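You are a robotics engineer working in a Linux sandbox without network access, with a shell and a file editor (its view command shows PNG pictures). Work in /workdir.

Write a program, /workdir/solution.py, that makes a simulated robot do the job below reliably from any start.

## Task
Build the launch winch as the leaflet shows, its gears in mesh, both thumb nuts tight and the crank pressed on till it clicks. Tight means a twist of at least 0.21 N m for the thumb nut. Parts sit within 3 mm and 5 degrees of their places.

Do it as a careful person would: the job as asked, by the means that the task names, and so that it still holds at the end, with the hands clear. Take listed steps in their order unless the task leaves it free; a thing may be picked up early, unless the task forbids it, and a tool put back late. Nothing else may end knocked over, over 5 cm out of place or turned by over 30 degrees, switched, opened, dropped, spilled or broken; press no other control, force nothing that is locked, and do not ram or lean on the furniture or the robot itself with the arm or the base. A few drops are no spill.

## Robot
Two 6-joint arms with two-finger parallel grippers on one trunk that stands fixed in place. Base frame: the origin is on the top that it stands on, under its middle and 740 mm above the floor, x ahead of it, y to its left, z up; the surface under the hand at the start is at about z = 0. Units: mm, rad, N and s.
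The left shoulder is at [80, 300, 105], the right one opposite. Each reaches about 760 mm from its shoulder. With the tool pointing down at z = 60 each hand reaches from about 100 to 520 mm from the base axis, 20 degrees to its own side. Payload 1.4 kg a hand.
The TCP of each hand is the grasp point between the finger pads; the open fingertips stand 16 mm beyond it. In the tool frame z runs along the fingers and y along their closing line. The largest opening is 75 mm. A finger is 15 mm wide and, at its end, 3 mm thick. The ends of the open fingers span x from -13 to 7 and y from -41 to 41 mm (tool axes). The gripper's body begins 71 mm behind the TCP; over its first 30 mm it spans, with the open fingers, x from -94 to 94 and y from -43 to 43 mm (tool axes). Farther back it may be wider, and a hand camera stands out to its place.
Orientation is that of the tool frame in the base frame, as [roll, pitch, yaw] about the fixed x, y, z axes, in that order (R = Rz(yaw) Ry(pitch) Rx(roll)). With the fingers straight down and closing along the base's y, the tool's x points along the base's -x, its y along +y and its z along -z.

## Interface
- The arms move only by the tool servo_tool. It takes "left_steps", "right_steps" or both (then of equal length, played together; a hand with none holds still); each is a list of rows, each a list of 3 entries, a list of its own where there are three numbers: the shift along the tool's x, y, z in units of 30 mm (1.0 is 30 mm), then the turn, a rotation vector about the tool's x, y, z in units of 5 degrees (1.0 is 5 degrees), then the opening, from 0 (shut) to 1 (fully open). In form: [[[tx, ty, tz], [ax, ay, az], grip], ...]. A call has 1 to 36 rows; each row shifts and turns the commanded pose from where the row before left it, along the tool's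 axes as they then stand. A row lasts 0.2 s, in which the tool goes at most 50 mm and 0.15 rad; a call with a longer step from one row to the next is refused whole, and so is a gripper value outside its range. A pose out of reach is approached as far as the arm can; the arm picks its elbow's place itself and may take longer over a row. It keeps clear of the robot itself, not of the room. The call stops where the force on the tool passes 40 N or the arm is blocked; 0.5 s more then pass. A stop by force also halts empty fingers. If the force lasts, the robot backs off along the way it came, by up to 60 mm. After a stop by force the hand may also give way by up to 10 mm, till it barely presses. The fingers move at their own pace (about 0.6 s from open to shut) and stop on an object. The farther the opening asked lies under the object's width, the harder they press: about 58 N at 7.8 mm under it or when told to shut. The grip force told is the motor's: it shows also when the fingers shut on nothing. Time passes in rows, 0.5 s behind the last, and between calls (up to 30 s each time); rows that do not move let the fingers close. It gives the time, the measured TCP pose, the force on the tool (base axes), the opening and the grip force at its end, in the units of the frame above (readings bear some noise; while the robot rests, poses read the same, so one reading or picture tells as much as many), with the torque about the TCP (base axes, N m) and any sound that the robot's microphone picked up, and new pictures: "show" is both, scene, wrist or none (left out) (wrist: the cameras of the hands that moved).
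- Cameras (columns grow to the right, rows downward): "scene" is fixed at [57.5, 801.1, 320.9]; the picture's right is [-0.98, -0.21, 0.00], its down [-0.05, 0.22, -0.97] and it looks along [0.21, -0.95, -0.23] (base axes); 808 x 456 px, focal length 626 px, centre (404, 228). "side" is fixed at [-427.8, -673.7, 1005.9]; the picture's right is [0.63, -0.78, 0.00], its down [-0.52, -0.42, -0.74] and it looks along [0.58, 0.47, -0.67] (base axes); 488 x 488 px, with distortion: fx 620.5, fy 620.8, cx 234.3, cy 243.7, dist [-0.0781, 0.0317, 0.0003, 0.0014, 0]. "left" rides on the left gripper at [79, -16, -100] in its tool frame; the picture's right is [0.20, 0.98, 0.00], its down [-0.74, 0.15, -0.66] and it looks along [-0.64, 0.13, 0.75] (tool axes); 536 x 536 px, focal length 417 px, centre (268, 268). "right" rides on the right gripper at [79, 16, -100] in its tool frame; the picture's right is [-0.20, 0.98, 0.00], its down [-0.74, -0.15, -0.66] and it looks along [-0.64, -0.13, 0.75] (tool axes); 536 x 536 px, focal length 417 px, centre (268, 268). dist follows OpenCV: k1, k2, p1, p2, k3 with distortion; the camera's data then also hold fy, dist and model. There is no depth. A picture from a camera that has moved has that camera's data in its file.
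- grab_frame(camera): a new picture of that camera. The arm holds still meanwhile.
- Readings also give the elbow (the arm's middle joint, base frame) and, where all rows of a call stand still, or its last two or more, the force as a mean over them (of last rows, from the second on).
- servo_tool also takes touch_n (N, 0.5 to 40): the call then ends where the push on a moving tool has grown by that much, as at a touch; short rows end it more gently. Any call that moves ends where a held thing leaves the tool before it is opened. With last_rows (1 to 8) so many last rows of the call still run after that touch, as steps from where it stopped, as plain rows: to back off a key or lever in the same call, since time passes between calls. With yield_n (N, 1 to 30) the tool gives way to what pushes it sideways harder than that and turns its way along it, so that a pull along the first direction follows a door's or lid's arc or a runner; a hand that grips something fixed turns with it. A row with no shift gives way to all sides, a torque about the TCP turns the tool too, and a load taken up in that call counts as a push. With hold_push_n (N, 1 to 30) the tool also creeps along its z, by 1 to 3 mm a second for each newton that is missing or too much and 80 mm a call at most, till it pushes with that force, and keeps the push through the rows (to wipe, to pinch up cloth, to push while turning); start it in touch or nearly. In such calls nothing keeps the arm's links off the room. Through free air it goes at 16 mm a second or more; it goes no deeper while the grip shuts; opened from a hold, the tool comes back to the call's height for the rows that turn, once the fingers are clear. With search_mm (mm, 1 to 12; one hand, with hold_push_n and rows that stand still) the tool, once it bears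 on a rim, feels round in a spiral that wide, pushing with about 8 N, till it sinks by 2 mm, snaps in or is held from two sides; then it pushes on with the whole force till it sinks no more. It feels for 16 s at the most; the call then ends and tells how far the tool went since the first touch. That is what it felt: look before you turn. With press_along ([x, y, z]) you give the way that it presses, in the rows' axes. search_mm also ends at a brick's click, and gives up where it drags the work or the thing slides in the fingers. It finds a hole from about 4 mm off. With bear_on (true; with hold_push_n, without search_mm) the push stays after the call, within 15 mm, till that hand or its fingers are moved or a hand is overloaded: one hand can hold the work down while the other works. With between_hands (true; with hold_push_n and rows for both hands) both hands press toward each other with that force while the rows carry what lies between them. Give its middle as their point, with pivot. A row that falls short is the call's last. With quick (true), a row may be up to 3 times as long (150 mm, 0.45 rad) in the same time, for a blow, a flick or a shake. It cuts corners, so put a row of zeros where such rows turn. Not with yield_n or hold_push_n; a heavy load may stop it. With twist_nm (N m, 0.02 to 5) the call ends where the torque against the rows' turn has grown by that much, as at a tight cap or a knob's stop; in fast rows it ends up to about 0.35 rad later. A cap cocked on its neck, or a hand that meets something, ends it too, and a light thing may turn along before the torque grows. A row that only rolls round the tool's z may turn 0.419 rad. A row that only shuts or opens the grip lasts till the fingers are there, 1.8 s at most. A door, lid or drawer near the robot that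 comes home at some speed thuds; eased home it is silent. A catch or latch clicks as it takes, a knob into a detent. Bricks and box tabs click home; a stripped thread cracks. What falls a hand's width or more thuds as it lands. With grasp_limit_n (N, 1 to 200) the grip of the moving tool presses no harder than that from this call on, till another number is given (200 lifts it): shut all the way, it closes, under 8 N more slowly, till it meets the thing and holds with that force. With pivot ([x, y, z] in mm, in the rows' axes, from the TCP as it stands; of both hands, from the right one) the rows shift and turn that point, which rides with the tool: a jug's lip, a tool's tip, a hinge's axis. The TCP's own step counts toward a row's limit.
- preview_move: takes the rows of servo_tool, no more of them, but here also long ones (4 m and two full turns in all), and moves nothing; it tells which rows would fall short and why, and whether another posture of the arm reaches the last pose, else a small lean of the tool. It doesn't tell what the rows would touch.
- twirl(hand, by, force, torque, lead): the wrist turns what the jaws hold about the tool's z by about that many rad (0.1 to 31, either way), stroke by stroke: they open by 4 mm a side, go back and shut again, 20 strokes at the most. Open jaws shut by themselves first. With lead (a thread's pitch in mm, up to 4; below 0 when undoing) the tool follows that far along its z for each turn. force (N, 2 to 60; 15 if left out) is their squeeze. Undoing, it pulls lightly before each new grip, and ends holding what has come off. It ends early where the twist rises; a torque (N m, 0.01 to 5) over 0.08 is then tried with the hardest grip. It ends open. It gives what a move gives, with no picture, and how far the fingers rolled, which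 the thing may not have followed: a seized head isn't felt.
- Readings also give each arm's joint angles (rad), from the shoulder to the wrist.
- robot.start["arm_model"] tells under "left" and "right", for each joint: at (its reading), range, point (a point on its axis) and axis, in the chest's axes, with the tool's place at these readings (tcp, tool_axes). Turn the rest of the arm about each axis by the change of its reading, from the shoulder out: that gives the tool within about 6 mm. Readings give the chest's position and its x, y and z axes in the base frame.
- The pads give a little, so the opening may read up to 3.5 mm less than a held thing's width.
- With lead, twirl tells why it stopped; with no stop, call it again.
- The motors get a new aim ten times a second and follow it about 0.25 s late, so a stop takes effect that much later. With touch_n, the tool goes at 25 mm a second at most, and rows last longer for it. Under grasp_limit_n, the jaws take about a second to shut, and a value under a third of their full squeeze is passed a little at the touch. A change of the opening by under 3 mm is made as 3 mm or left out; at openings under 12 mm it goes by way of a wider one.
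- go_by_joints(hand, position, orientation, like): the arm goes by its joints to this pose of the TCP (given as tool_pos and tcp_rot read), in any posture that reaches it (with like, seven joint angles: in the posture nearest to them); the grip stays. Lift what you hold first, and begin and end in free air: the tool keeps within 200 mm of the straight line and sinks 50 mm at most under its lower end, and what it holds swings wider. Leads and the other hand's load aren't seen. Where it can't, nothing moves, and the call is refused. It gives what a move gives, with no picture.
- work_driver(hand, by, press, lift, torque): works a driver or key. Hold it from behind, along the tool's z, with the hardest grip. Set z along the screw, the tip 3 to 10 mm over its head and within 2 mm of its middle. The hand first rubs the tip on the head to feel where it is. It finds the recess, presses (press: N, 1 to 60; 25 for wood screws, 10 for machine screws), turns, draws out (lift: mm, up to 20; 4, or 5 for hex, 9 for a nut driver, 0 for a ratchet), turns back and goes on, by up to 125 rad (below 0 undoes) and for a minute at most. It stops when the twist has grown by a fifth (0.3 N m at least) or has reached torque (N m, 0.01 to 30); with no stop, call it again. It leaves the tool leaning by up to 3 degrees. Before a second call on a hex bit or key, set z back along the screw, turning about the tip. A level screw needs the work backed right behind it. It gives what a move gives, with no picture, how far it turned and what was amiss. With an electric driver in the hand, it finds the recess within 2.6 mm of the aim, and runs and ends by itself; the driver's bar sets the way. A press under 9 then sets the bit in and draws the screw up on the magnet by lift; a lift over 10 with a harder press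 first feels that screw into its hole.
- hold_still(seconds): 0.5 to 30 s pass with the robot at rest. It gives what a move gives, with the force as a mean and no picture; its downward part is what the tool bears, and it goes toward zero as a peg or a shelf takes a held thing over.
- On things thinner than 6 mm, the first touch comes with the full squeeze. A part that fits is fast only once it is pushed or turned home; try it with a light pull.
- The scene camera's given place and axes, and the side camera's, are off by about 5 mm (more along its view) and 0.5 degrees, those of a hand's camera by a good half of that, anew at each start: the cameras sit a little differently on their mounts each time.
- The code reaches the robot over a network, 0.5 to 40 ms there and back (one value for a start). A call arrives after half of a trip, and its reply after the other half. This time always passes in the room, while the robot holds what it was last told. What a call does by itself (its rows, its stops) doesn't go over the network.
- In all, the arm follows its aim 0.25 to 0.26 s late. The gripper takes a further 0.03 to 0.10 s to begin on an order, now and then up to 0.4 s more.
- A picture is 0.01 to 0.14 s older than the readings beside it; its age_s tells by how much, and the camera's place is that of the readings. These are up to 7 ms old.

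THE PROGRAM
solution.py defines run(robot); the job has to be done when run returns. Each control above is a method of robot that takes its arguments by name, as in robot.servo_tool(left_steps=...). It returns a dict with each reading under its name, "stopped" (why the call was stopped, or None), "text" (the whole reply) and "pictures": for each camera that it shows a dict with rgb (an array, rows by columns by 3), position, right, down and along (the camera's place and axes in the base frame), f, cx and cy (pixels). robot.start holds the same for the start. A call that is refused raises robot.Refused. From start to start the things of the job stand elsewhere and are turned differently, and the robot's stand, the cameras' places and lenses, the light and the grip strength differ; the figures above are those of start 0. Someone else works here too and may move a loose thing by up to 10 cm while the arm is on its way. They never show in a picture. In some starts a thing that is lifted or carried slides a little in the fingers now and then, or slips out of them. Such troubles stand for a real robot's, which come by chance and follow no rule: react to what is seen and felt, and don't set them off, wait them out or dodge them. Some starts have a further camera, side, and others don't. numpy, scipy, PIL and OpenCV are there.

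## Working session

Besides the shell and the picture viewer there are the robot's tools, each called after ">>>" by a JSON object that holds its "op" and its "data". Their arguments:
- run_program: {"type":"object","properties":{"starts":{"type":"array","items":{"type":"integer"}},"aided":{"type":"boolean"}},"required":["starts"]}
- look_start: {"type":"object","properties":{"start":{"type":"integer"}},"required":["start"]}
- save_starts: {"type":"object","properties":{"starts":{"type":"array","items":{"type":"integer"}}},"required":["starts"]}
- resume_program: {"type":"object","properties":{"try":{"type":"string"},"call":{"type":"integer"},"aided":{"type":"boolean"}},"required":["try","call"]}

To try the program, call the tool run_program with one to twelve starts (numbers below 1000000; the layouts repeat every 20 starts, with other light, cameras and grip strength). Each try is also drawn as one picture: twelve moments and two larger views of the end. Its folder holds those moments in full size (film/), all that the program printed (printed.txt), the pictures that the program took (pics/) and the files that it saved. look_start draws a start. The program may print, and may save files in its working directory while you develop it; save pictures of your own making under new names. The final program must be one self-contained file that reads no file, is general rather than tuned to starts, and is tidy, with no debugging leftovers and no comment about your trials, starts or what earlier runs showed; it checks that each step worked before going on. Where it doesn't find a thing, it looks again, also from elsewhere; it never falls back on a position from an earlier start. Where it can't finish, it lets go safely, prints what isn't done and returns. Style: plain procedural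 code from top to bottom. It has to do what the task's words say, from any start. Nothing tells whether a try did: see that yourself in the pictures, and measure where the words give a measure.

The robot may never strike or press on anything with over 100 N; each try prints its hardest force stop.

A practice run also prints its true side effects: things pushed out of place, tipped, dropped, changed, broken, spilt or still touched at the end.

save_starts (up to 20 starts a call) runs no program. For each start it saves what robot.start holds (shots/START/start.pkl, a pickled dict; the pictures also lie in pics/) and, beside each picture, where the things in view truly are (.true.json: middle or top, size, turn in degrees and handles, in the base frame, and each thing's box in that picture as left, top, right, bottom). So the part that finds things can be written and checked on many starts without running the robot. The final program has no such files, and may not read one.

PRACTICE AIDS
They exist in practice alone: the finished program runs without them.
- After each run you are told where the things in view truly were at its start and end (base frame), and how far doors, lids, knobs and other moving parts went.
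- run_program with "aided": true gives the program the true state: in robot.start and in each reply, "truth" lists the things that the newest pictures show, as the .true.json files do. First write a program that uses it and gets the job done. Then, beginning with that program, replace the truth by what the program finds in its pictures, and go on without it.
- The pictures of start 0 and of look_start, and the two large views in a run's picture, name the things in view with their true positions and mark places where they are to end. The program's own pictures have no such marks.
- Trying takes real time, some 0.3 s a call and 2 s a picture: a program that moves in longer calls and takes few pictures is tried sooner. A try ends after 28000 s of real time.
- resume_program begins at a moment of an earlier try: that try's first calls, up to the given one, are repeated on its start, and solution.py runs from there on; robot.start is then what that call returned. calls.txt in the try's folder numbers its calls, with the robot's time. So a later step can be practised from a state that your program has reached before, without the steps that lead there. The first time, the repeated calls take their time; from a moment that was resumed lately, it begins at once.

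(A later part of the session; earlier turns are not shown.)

>>> {"op": "run_program", "data": {"starts": [114,115,116,117,118,119,126,127], "aided": true}}

```text
start 114: the program ran to its end; ended at 2392 s after 1157 calls; force stops 0; side effects: none; picture: runs/028_start114/film.png
truly, at the start (base frame, mm): steel axle middle [225.0, 90.0, 44.0], turned -90.0 degrees; steel axle middle [225.0, 54.0, 44.0], turned -90.0 degrees; steel axle middle [225.0, 18.0, 44.0], turned -90.0 degrees; pinion shaft middle [108.0, 170.0, 42.0], turned 132.0 degrees; short spacer middle [207.0, -348.0, 14.0], turned 150.0 degrees; tall spacer middle [272.0, -410.0, 18.0], turned -58.0 degrees; double gear middle [374.0, -454.0, 32.0], turned -119.0 degrees; double gear middle [340.0, 150.0, 27.0], turned -140.0 degrees; drum gear middle [300.0, -340.0, 23.0], turned -80.0 degrees; bridge plate middle [408.0, -160.0, 23.0], turned -90.0 degrees; thumb nut middle [277.0, 13.0, 16.0], turned 3.0 degrees; thumb nut middle [230.0, -446.0, 16.0], turned -90.0 degrees; winch crank middle [446.0, -70.0, 19.0], turned -62.0 degrees; duster middle [281.0, 364.0, 18.0], its own corners [[375.0, 416.0, 5.0], [372.0, 329.0, 10.0], [190.0, 357.0, 1.0], [243.0, 450.0, 1.0]], 25% lying open; winch board middle [320.0, -160.0, 11.0], turned -90.0 degrees; winch frame middle [285.0, -160.0, 51.0], turned -90.0 degrees
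truly, at the end (base frame, mm): steel axle middle [285.0, -223.0, 48.0], turned 99.0 degrees; steel axle middle [285.0, -143.0, 48.0], turned -61.0 degrees; steel axle middle [285.0, -183.0, 48.0], turned -135.0 degrees; pinion shaft middle [285.0, -103.0, 55.0], turned 106.0 degrees; short spacer middle [285.0, -183.0, 32.0], turned -157.0 degrees; tall spacer middle [285.0, -223.0, 36.0], turned -51.0 degrees; double gear middle [285.0, -143.0, 50.0], turned -33.0 degrees; double gear middle [285.0, -183.0, 54.0], turned -125.0 degrees; drum gear middle [285.0, -223.0, 59.0], turned -49.0 degrees; bridge plate middle [285.0, -161.0, 77.0], turned -90.0 degrees; thumb nut middle [285.0, -265.0, 95.0], turned -157.0 degrees; thumb nut middle [285.0, -55.0, 95.0], turned -39.0 degrees; winch crank middle [277.0, -111.0, 102.0], turned -134.0 degrees; duster middle [281.0, 364.0, 18.0], its own corners [[375.0, 416.0, 5.0], [372.0, 329.0, 10.0], [190.0, 357.0, 1.0], [243.0, 450.0, 1.0]], 25% lying open; teal t-shirt middle [293.0, -661.0, 32.0], its own corners (two of the hem, then the upper outer ends) [[214.0, -665.0, 1.0], [286.0, -657.0, 1.0], [342.0, -759.0, 1.0], [238.0, -584.0, 1.0]], the middle of its top edge [377.0, -683.0, 5.0], 21% lying open; red tape gun middle [364.0, 719.0, 29.0], turned 10.0 degrees
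the arm was stopped: DROP axle.
the arm was stopped: DROP axle.
 row 4 (right hand): the held thing left the tool; the commanded pose 
the arm was stopped: DROP short spacer.
 row 4 (right hand): the held thing left the tool; the commanded pose 
the arm was stopped: DROP drum.
no drum is to be found.
the arm was stopped: DROP nut.
the nut cannot be taken as it lies.
 row 18 (right hand): the held thing left the tool; the commanded pose
ALL DONE
real 3097 cpu 508 MB 229 calls 1157 clock 2392

start 115: the program ran to its end; ended at 1151 s after 661 calls; force stops 0; side effects: none; picture: runs/028_start115/film.png
truly, at the start (base frame, mm): steel axle middle [225.0, 190.0, 44.0], turned -90.0 degrees; steel axle middle [225.0, 154.0, 44.0], turned -90.0 degrees; steel axle middle [225.0, 118.0, 44.0], turned -90.0 degrees; pinion shaft middle [115.0, 136.0, 42.0], turned 90.0 degrees; short spacer middle [249.0, -303.0, 14.0], turned -48.0 degrees; tall spacer middle [212.0, -262.0, 18.0], turned 95.0 degrees; double gear middle [478.0, -342.0, 30.0], turned 172.0 degrees; double gear middle [331.0, 172.0, 27.0], turned 78.0 degrees; drum gear middle [389.0, -262.0, 23.0], turned -178.0 degrees; bridge plate middle [408.0, -60.0, 23.0], turned -90.0 degrees; thumb nut middle [335.0, 96.0, 16.0], turned -29.0 degrees; thumb nut middle [348.0, -346.0, 16.0], turned 162.0 degrees; winch crank middle [420.0, 132.0, 29.0], turned -60.0 degrees; duster middle [281.0, 464.0, 18.0], its own corners [[375.0, 516.0, 5.0], [372.0, 429.0, 10.0], [190.0, 457.0, 1.0], [243.0, 550.0, 1.0]], 25% lying open; winch frame middle [285.0, -60.0, 51.0], turned -90.0 degrees; winch board middle [320.0, -60.0, 11.0], turned -90.0 degrees
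truly, at the end (base frame, mm): steel axle middle [285.0, -123.0, 48.0], turned -117.0 degrees; steel axle middle [285.0, -83.0, 48.0], turned -107.0 degrees; steel axle middle [285.0, -43.0, 48.0], turned -13.0 degrees; pinion shaft middle [285.0, -4.0, 55.0], turned -165.0 degrees; short spacer middle [285.0, -83.0, 32.0], turned 72.0 degrees; double gear middle [285.0, -43.0, 50.0], turned -122.0 degrees; double gear middle [285.0, -83.0, 54.0], turned 115.0 degrees; drum gear middle [285.0, -123.0, 59.0], turned 133.0 degrees; bridge plate middle [284.0, -61.0, 77.0], turned -90.0 degrees; thumb nut middle [285.0, -165.0, 95.0], turned -8.0 degrees; thumb nut middle [285.0, 45.0, 95.0], turned -124.0 degrees; winch crank middle [281.0, -14.0, 102.0], turned -105.0 degrees; teal t-shirt middle [293.0, -561.0, 32.0], its own corners (two of the hem, then the upper outer ends) [[214.0, -565.0, 1.0], [286.0, -557.0, 1.0], [342.0, -659.0, 1.0], [238.0, -484.0, 1.0]], the middle of its top edge [377.0, -583.0, 5.0], 21% lying open; duster middle [281.0, 464.0, 18.0], its own corners [[375.0, 516.0, 5.0], [372.0, 429.0, 10.0], [190.0, 457.0, 1.0], [243.0, 550.0, 1.0]], 25% lying open; red tape gun middle [364.0, 819.0, 29.0], turned 10.0 degrees
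the arm was stopped: DROP tall spacer.
the tall spacer cannot be set down as it is held.
the arm was stopped: DROP blue gear.
the arm was stopped: DROP green gear.
 row 6 (left hand): the held thing left the tool; the commanded pose i
the arm was stopped: DROP nut.
the arm was stopped: DROP crank.
ALL DONE
real 1785 cpu 229 MB 266 calls 661 clock 1151

start 116: the program ran to its end; ended at 986 s after 598 calls; force stops 0; side effects: none; picture: runs/028_start116/film.png
truly, at the start (base frame, mm): steel axle middle [225.0, 240.0, 44.0], turned -90.0 degrees; steel axle middle [225.0, 204.0, 44.0], turned -90.0 degrees; steel axle middle [225.0, 168.0, 44.0], turned -90.0 degrees; pinion shaft middle [231.0, 320.0, 42.0], turned 76.0 degrees; short spacer middle [242.0, -196.0, 14.0], turned -19.0 degrees; tall spacer middle [256.0, -248.0, 18.0], turned 106.0 degrees; double gear middle [351.0, -299.0, 32.0], turned 107.0 degrees; double gear middle [307.0, 309.0, 27.0], turned 70.0 degrees; drum gear middle [300.0, -190.0, 23.0], turned -80.0 degrees; bridge plate middle [408.0, -10.0, 23.0], turned -90.0 degrees; thumb nut middle [360.0, 41.0, 16.0], turned 75.0 degrees; thumb nut middle [215.0, -367.0, 7.0], turned -92.0 degrees; winch crank middle [461.0, 22.0, 19.0], turned 115.0 degrees; teal t-shirt middle [293.0, -511.0, 32.0], its own corners (two of the hem, then the upper outer ends) [[214.0, -515.0, 1.0], [286.0, -507.0, 1.0], [342.0, -609.0, 1.0], [238.0, -434.0, 1.0]], the middle of its top edge [377.0, -533.0, 5.0], 21% lying open; duster middle [281.0, 514.0, 18.0], its own corners [[375.0, 566.0, 5.0], [372.0, 479.0, 10.0], [190.0, 507.0, 1.0], [243.0, 600.0, 1.0]], 25% lying open; winch frame middle [285.0, -10.0, 51.0],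 turned -90.0 degrees
truly, at the end (base frame, mm): steel axle middle [285.0, -73.0, 48.0], turned -63.0 degrees; steel axle middle [285.0, -33.0, 48.0], turned -76.0 degrees; steel axle middle [285.0, 7.0, 48.0], turned 151.0 degrees; pinion shaft middle [286.0, 47.0, 55.0], turned -135.0 degrees; short spacer middle [285.0, -33.0, 32.0], turned 109.0 degrees; tall spacer middle [285.0, -73.0, 36.0], turned 110.0 degrees; double gear middle [285.0, 7.0, 50.0], turned 45.0 degrees; double gear middle [285.0, -33.0, 54.0], turned -44.0 degrees; drum gear middle [285.0, -73.0, 59.0], turned 5.0 degrees; bridge plate middle [286.0, -9.0, 77.0], turned -90.0 degrees; thumb nut middle [285.0, 95.0, 95.0], turned 111.0 degrees; thumb nut middle [285.0, -115.0, 95.0], turned -69.0 degrees; winch crank middle [294.0, 41.0, 103.0], turned -44.0 degrees; teal t-shirt middle [293.0, -511.0, 32.0], its own corners (two of the hem, then the upper outer ends) [[214.0, -515.0, 1.0], [286.0, -507.0, 1.0], [342.0, -609.0, 1.0], [238.0, -434.0, 1.0]], the middle of its top edge [377.0, -533.0, 5.0], 21% lying open; duster middle [281.0, 514.0, 18.0], its own corners [[375.0, 566.0, 5.0], [372.0, 479.0, 10.0], [190.0, 507.0, 1.0], [243.0, 600.0, 1.0]], 25% lying open; red tape gun middle [364.0, 869.0, 29.0], turned 10.0 degrees
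the arm was stopped: DROP pinion.
the arm was stopped: DROP green gear.
the arm was stopped: DROP drum.
the arm was stopped: DROP bridge.
ALL DONE
real 1511 cpu 121 MB 231 calls 598 clock 986

start 117: the program ran to its end; ended at 1031 s after 629 calls; force stops 0; side effects: none; picture: runs/028_start117/film.png
truly, at the start (base frame, mm): steel axle middle [175.0, 90.0, 44.0], turned -90.0 degrees; steel axle middle [175.0, 54.0, 44.0], turned -90.0 degrees; steel axle middle [175.0, 18.0, 44.0], turned -90.0 degrees; pinion shaft middle [59.0, 94.0, 42.0], turned 69.0 degrees; tall spacer middle [226.0, -439.0, 18.0], turned 86.0 degrees; double gear middle [294.0, -427.0, 32.0], turned -7.0 degrees; double gear middle [254.0, 122.0, 27.0], turned 20.0 degrees; drum gear middle [394.0, -330.0, 23.0], turned -87.0 degrees; bridge plate middle [358.0, -160.0, 23.0], turned -90.0 degrees; thumb nut middle [264.0, 36.0, 16.0], turned -54.0 degrees; thumb nut middle [399.0, -443.0, 16.0], turned 149.0 degrees; winch crank middle [323.0, 43.0, 19.0], turned 169.0 degrees; winch leaflet middle [545.0, -186.0, 133.0], turned -92.0 degrees; duster middle [231.0, 364.0, 18.0], its own corners [[325.0, 416.0, 5.0], [322.0, 329.0, 10.0], [140.0, 357.0, 1.0], [193.0, 450.0, 1.0]], 25% lying open; winch board middle [270.0, -160.0, 11.0], turned -90.0 degrees; winch frame middle [235.0, -160.0, 51.0], turned -90.0 degrees
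truly, at the end (base frame, mm): steel axle middle [235.0, -223.0, 48.0], turned -90.0 degrees; steel axle middle [235.0, -183.0, 48.0], turned -117.0 degrees; steel axle middle [235.0, -143.0, 48.0], turned 152.0 degrees; pinion shaft middle [236.0, -103.0, 55.0], turned 60.0 degrees; tall spacer middle [235.0, -223.0, 36.0], turned 86.0 degrees; double gear middle [235.0, -143.0, 50.0], turned 13.0 degrees; double gear middle [235.0, -183.0, 54.0], turned 20.0 degrees; drum gear middle [235.0, -223.0, 59.0], turned 94.0 degrees; bridge plate middle [235.0, -161.0, 77.0], turned -90.0 degrees; thumb nut middle [235.0, -55.0, 95.0], turned -38.0 degrees; thumb nut middle [235.0, -265.0, 95.0], turned 104.0 degrees; winch crank middle [245.0, -98.0, 103.0], turned 32.0 degrees; duster middle [231.0, 364.0, 18.0], its own corners [[325.0, 416.0, 5.0], [322.0, 329.0, 10.0], [140.0, 357.0, 1.0], [193.0, 450.0, 1.0]], 25% lying open; teal t-shirt middle [243.0, -661.0, 32.0], its own corners (two of the hem, then the upper outer ends) [[164.0, -665.0, 1.0], [236.0, -657.0, 1.0], [292.0, -759.0, 1.0], [188.0, -584.0, 1.0]], the middle of its top edge [327.0, -683.0, 5.0], 21% lying open; winch frame middle [235.0, -160.0, 51.0], turned -90.0 degrees; winch board middle [270.0, -160.0, 11.0], turned -90.0 degrees
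 row 11 (right hand): the held thing left the tool; the commanded pose
the arm was stopped: DROP blue gear.
 row 4 (right hand): the held thing left the tool; the commanded pose 
the arm was stopped: DROP nut.
the arm was stopped: DROP crank.
ALL DONE
real 1644 cpu 124 MB 225 calls 629 clock 1031

start 118: the program ran to its end; ended at 1884 s after 954 calls; force stops 0; side effects: none; picture: runs/028_start118/film.png
truly, at the start (base frame, mm): steel axle middle [225.0, 240.0, 44.0], turned -90.0 degrees; steel axle middle [225.0, 204.0, 44.0], turned -90.0 degrees; steel axle middle [225.0, 168.0, 44.0], turned -90.0 degrees; pinion shaft middle [123.0, 225.0, 42.0], turned 96.0 degrees; short spacer middle [217.0, -220.0, 14.0], turned -143.0 degrees; tall spacer middle [265.0, -290.0, 18.0], turned 179.0 degrees; double gear middle [355.0, -257.0, 32.0], turned 70.0 degrees; double gear middle [340.0, 284.0, 27.0], turned 39.0 degrees; drum gear middle [445.0, -175.0, 23.0], turned 170.0 degrees; bridge plate middle [408.0, -10.0, 23.0], turned -90.0 degrees; thumb nut middle [306.0, 157.0, 16.0], turned -46.0 degrees; thumb nut middle [417.0, -340.0, 9.0], turned 75.0 degrees; winch crank middle [457.0, -60.0, 19.0], turned 80.0 degrees; teal t-shirt middle [293.0, -511.0, 32.0], its own corners (two of the hem, then the upper outer ends) [[214.0, -515.0, 1.0], [286.0, -507.0, 1.0], [342.0, -609.0, 1.0], [238.0, -434.0, 1.0]], the middle of its top edge [377.0, -533.0, 5.0], 21% lying open; duster middle [281.0, 514.0, 18.0], its own corners [[375.0, 566.0, 5.0], [372.0, 479.0, 10.0], [190.0, 507.0, 1.0], [243.0, 600.0, 1.0]], 25% lying open; winch frame middle [285.0, -10.0, 51.0], turned -90.0 degrees
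truly, at the end (base frame, mm): steel axle middle [283.0, -73.0, 48.0], turned -63.0 degrees; steel axle middle [284.0, -33.0, 48.0], turned -55.0 degrees; steel axle middle [284.0, 7.0, 48.0], turned -136.0 degrees; pinion shaft middle [285.0, 48.0, 55.0], turned -147.0 degrees; short spacer middle [284.0, -33.0, 32.0], turned -85.0 degrees; tall spacer middle [283.0, -73.0, 36.0], turned -128.0 degrees; double gear middle [284.0, 7.0, 50.0], turned -78.0 degrees; double gear middle [284.0, -33.0, 54.0], turned -8.0 degrees; drum gear middle [283.0, -72.0, 59.0], turned -100.0 degrees; bridge plate middle [283.0, -9.0, 77.0], turned -91.0 degrees; thumb nut middle [285.0, 95.0, 95.0], turned -56.0 degrees; thumb nut middle [283.0, -115.0, 95.0], turned -159.0 degrees; winch crank middle [284.0, 58.0, 102.0], turned 89.0 degrees; teal t-shirt middle [293.0, -511.0, 32.0], its own corners (two of the hem, then the upper outer ends) [[214.0, -515.0, 1.0], [286.0, -507.0, 1.0], [342.0, -609.0, 1.0], [238.0, -434.0, 1.0]], the middle of its top edge [377.0, -533.0, 5.0], 21% lying open; duster middle [281.0, 514.0, 18.0], its own corners [[375.0, 566.0, 5.0], [372.0, 479.0, 10.0], [190.0, 507.0, 1.0], [243.0, 600.0, 1.0]], 25% lying open
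the arm was stopped: DROP axle.
the arm was stopped: DROP pinion.
the pinion is not in the fingers.
the pinion is not in the fingers.
the arm was stopped: DROP short spacer.
the arm was stopped: DROP tall spacer.
the arm was stopped: DROP blue gear.
the arm was stopped: DROP green gear.
the green gear cannot be set down as it is held.
the arm was stopped: DROP bridge.
the arm was stopped: DROP nut.
the arm was stopped: DROP crank.
ALL DONE
real 2600 cpu 386 MB 234 calls 954 clock 1884

start 119: the program ran to its end; ended at 1381 s after 790 calls; force stops 0; side effects: none; picture: runs/028_start119/film.png
truly, at the start (base frame, mm): steel axle middle [175.0, 140.0, 44.0], turned -90.0 degrees; steel axle middle [175.0, 104.0, 44.0], turned -90.0 degrees; steel axle middle [175.0, 68.0, 44.0], turned -90.0 degrees; pinion shaft middle [71.0, 126.0, 42.0], turned 178.0 degrees; short spacer middle [165.0, -288.0, 14.0], turned -90.0 degrees; tall spacer middle [183.0, -330.0, 18.0], turned -114.0 degrees; double gear middle [314.0, -438.0, 30.0], turned 102.0 degrees; double gear middle [307.0, 159.0, 27.0], turned 100.0 degrees; drum gear middle [250.0, -290.0, 23.0], turned -80.0 degrees; bridge plate middle [358.0, -110.0, 23.0], turned -90.0 degrees; thumb nut middle [213.0, 55.0, 16.0], turned 123.0 degrees; thumb nut middle [243.0, -407.0, 16.0], turned -43.0 degrees; winch crank middle [334.0, 57.0, 19.0], turned -134.0 degrees; duster middle [231.0, 414.0, 18.0], its own corners [[325.0, 466.0, 5.0], [322.0, 379.0, 10.0], [140.0, 407.0, 1.0], [193.0, 500.0, 1.0]], 25% lying open; winch board middle [270.0, -110.0, 11.0], turned -90.0 degrees; winch frame middle [235.0, -110.0, 51.0], turned -90.0 degrees
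truly, at the end (base frame, mm): steel axle middle [234.0, -173.0, 48.0], turned -135.0 degrees; steel axle middle [235.0, -134.0, 48.0], turned -117.0 degrees; steel axle middle [235.0, -93.0, 48.0], turned -64.0 degrees; pinion shaft middle [235.0, -53.0, 55.0], turned 62.0 degrees; double gear middle [234.0, -93.0, 50.0], turned 154.0 degrees; double gear middle [234.0, -133.0, 54.0], turned -3.0 degrees; drum gear middle [234.0, -174.0, 59.0], turned 27.0 degrees; bridge plate middle [235.0, -110.0, 77.0], turned -90.0 degrees; thumb nut middle [235.0, -5.0, 95.0], turned 40.0 degrees; thumb nut middle [234.0, -215.0, 95.0], turned 22.0 degrees; winch crank middle [246.0, -53.0, 102.0], turned 0.0 degrees; duster middle [231.0, 414.0, 18.0], its own corners [[325.0, 466.0, 5.0], [322.0, 379.0, 10.0], [140.0, 407.0, 1.0], [193.0, 500.0, 1.0]], 25% lying open; teal t-shirt middle [243.0, -611.0, 32.0], its own corners (two of the hem, then the upper outer ends) [[164.0, -615.0, 1.0], [236.0, -607.0, 1.0], [292.0, -709.0, 1.0], [188.0, -534.0, 1.0]], the middle of its top edge [327.0, -633.0, 5.0], 21% lying open; red tape gun middle [314.0, 769.0, 29.0], turned 10.0 degrees; winch frame middle [234.0, -110.0, 51.0], turned -90.0 degrees; winch board middle [270.0, -110.0, 11.0], turned -90.0 degrees
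the arm was stopped: DROP pinion.
 row 4 (right hand): the held thing left the tool; the commanded pose 
the arm was stopped: DROP blue gear.
the place is out of reach.
the arm fell short.
 row 4 (right hand): the held thing left the tool; the commanded pose 
the arm was stopped: DROP green gear.
the green gear has swerved.
the arm was stopped: DROP bridge.
the arm was stopped: DROP nut.
the arm was stopped: DROP crank.
ALL DONE
real 2091 cpu 206 MB 237 calls 790 clock 1381

start 126: the program ran to its end; ended at 1159 s after 490 calls; force stops 0; side effects: none; picture: runs/028_start126/film.png
truly, at the start (base frame, mm): steel axle middle [225.0, 390.0, 44.0], turned -90.0 degrees; steel axle middle [225.0, 354.0, 44.0], turned -90.0 degrees; steel axle middle [225.0, 318.0, 44.0], turned -90.0 degrees; pinion shaft middle [117.0, 484.0, 42.0], turned -140.0 degrees; short spacer middle [215.0, -38.0, 14.0], turned -90.0 degrees; tall spacer middle [228.0, -74.0, 18.0], turned -19.0 degrees; double gear middle [383.0, -144.0, 32.0], turned 28.0 degrees; double gear middle [379.0, 410.0, 27.0], turned 103.0 degrees; drum gear middle [300.0, -40.0, 23.0], turned -80.0 degrees; bridge plate middle [408.0, 140.0, 23.0], turned -90.0 degrees; thumb nut middle [356.0, 169.0, 16.0], turned -66.0 degrees; thumb nut middle [290.0, -187.0, 12.0], turned 11.0 degrees; winch crank middle [434.0, 313.0, 19.0], turned 123.0 degrees; teal t-shirt middle [293.0, -361.0, 32.0], its own corners (two of the hem, then the upper outer ends) [[214.0, -365.0, 1.0], [286.0, -357.0, 1.0], [342.0, -459.0, 1.0], [238.0, -284.0, 1.0]], the middle of its top edge [377.0, -383.0, 5.0], 21% lying open; winch board middle [320.0, 140.0, 11.0], turned -90.0 degrees; winch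 frame middle [285.0, 140.0, 51.0], turned -90.0 degrees
truly, at the end (base frame, mm): steel axle middle [285.0, 77.0, 48.0], turned 21.0 degrees; steel axle middle [285.0, 157.0, 48.0], turned -180.0 degrees; steel axle middle [285.0, 117.0, 48.0], turned 117.0 degrees; pinion shaft middle [148.0, 614.0, 11.0], turned 155.0 degrees; short spacer middle [215.0, -38.0, 14.0], turned -90.0 degrees; tall spacer middle [228.0, -74.0, 18.0], turned -19.0 degrees; double gear middle [383.0, -144.0, 32.0], turned 28.0 degrees; double gear middle [379.0, 410.0, 27.0], turned 103.0 degrees; drum gear middle [300.0, -40.0, 23.0], turned -80.0 degrees; bridge plate middle [413.0, 140.0, 23.0], turned -93.0 degrees; thumb nut middle [356.0, 168.0, 16.0], turned -63.0 degrees; thumb nut middle [290.0, -187.0, 12.0], turned 14.0 degrees; winch crank middle [434.0, 313.0, 19.0], turned 123.0 degrees; teal t-shirt middle [293.0, -361.0, 32.0], its own corners (two of the hem, then the upper outer ends) [[214.0, -365.0, 1.0], [286.0, -357.0, 1.0], [342.0, -459.0, 1.0], [238.0, -284.0, 1.0]], the middle of its top edge [377.0, -383.0, 5.0], 21% lying open; duster middle [281.0, 664.0, 18.0], its own corners [[375.0, 716.0, 5.0], [372.0, 629.0, 10.0], [190.0, 657.0, 1.0], [243.0, 750.0, 1.0]], 25% lying open; winch frame middle [285.0, 140.0, 51.0], turned -90.0 degrees
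the arm was stopped: DROP axle.
the arm was stopped: DROP axle.
the axle is not in the fingers.
the fingers met something over the part.
the arm was stopped: DROP pinion.
no pinion is to be found.
no pinion is to be found.
ABORT.
ABORT.
ABORT.
ABORT.
GAVE UP 3
real 1626 cpu 318 MB 234 calls 490 clock 1159

start 127: the program ran to its end; ended at 1026 s after 603 calls; force stops 1, the hardest at 40 N; side effects: none; picture: runs/028_start127/film.png
truly, at the start (base frame, mm): steel axle middle [225.0, -10.0, 44.0], turned -90.0 degrees; steel axle middle [225.0, -46.0, 44.0], turned -90.0 degrees; steel axle middle [225.0, -82.0, 44.0], turned -90.0 degrees; pinion shaft middle [162.0, 52.0, 42.0], turned 129.0 degrees; double gear middle [415.0, -578.0, 32.0], turned -115.0 degrees; double gear middle [372.0, 55.0, 27.0], turned -73.0 degrees; drum gear middle [380.0, -476.0, 23.0], turned -80.0 degrees; bridge plate middle [408.0, -260.0, 23.0], turned -90.0 degrees; thumb nut middle [453.0, -334.0, 16.0], turned 152.0 degrees; thumb nut middle [294.0, -578.0, 16.0], turned -70.0 degrees; winch crank middle [456.0, -70.0, 19.0], turned 149.0 degrees; winch board middle [320.0, -260.0, 11.0], turned -90.0 degrees; duster middle [281.0, 264.0, 18.0], its own corners [[375.0, 316.0, 5.0], [372.0, 229.0, 10.0], [190.0, 257.0, 1.0], [243.0, 350.0, 1.0]], 25% lying open; winch frame middle [285.0, -260.0, 51.0], turned -90.0 degrees; winch leaflet middle [609.0, -185.0, 133.0], turned -89.0 degrees; red tape gun middle [364.0, 619.0, 29.0], turned 10.0 degrees
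truly, at the end (base frame, mm): steel axle middle [285.0, -323.0, 48.0], turned -91.0 degrees; steel axle middle [285.0, -283.0, 48.0], turned -119.0 degrees; steel axle middle [285.0, -243.0, 48.0], turned -60.0 degrees; pinion shaft middle [284.0, -203.0, 55.0], turned 135.0 degrees; double gear middle [285.0, -243.0, 50.0], turned -84.0 degrees; double gear middle [285.0, -283.0, 54.0], turned -67.0 degrees; drum gear middle [285.0, -323.0, 59.0], turned -22.0 degrees; bridge plate middle [284.0, -261.0, 77.0], turned -90.0 degrees; thumb nut middle [285.0, -365.0, 95.0], turned -142.0 degrees; thumb nut middle [285.0, -155.0, 95.0], turned 4.0 degrees; winch crank middle [274.0, -206.0, 102.0], turned -165.0 degrees; red tape gun middle [364.0, 619.0, 29.0], turned 10.0 degrees; duster middle [281.0, 264.0, 18.0], its own corners [[375.0, 316.0, 5.0], [372.0, 229.0, 10.0], [190.0, 257.0, 1.0], [243.0, 350.0, 1.0]], 25% lying open; winch frame middle [285.0, -260.0, 51.0], turned -90.0 degrees; teal t-shirt middle [293.0, -761.0, 32.0], its own corners (two of the hem, then the upper outer ends) [[214.0, -765.0, 1.0], [286.0, -757.0, 1.0], [342.0, -859.0, 1.0], [238.0, -684.0, 1.0]], the middle of its top edge [377.0, -783.0, 5.0], 21% lying open; winch board middle [320.0, -260.0, 11.0], turned -90.0 degrees
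the arm was stopped: DROP pinion.
the arm was stopped: DROP tall spacer.
the arm was stopped: DROP bridge.
the arm was stopped: DROP nut.
the arm was stopped: DROP nut.
the crank is not where it was.
ALL DONE
real 1533 cpu 150 MB 234 calls 603 clock 1026
```

```bash
cd /workdir; cat build.sh; wc -l src/*; ls runs 2>/dev/null | tail -30; ls
```

```text
#!/bin/bash
# build.sh            -> final program ; build.sh x.py -> dev build
cd /workdir
python3 - "$@" <<'P'
import glob,sys
parts=[open(f).read().strip('\n') for f in sorted(glob.glob('src/[a-y]*.py'))]
if len(sys.argv)>1: parts+=[open(f).read() for f in ['dbg.py']+sys.argv[1:]]
open('solution.py','w').write('\n\n\n'.join(parts)+'\n')
P
python3 -m py_compile solution.py && wc -l solution.py
   101 src/a_base.py
   171 src/b_shapes.py
   119 src/c_arm.py
   280 src/d_vision.py
   342 src/e_room.py
    50 src/f_find.py
   590 src/g_parts.py
   169 src/h_search.py
   273 src/i_plan.py
   237 src/j_hands.py
   168 src/k_fit.py
   103 src/l_fasten.py
   195 src/m_job.py
  2798 total
021_start70
022_start70
023_start72
023_start73
023_start77
023_start78
023_start86
023_start87
024_start17
024_start6
025_start17
025_start6
026_start17
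026_start6
027_start106
027_start107
027_start110
027_start111
027_start92
027_start93
027_start98
027_start99
028_start114
028_start115
028_start116
028_start117
028_start118
028_start119
028_start126
028_start127
__pycache__
bench.py
build.sh
cal.py
cal2.py
cal3.py
cal4.py
cal5.py
cal6.py
dbg.py
dev.py
e1.py
e2.py
e3.py
e4.py
e5.py
e6.py
e7.py
e8.py
ed.py
exp1.py
exp2.py
kin.py
mock.py
mont.py
pics
r.py
runs
shots
solution.py
src
start0
t1.py
t10.py
t11.py
t12.py
t13.py
t14.py
t15.py
t16.py
t17.py
t18.py
t19.py
t2.py
t20.py
t21.py
t22.py
t23.py
t24.py
t25.py
t26.py
t27.py
t28.py
t29.py
t3.py
t30.py
t31.py
t32.py
t33.py
t34.py
t35.py
t36.py
t37.py
t38.py
t39.py
t4.py
t40.py
t41.py
t42.py
t43.py
t44.py
t45.py
t46.py
t47.py
t48.py
t49.py
t5.py
t50.py
t51.py
t52.py
t53.py
t54.py
t55.py
t56.py
t57.py
t58.py
t59.py
t6.py
t60.py
t61.py
t62.py
t63.py
t64.py
t65.py
t66.py
t67.py
t68.py
t69.py
t7.py
t70.py
t71.py
t72.py
t8.py
t9.py
tf
tr
trace.txt
v
vw.py
x1.py
x2.py
x3.py
x4.py
x5.py
x6.py
x7.py
x8.py
```

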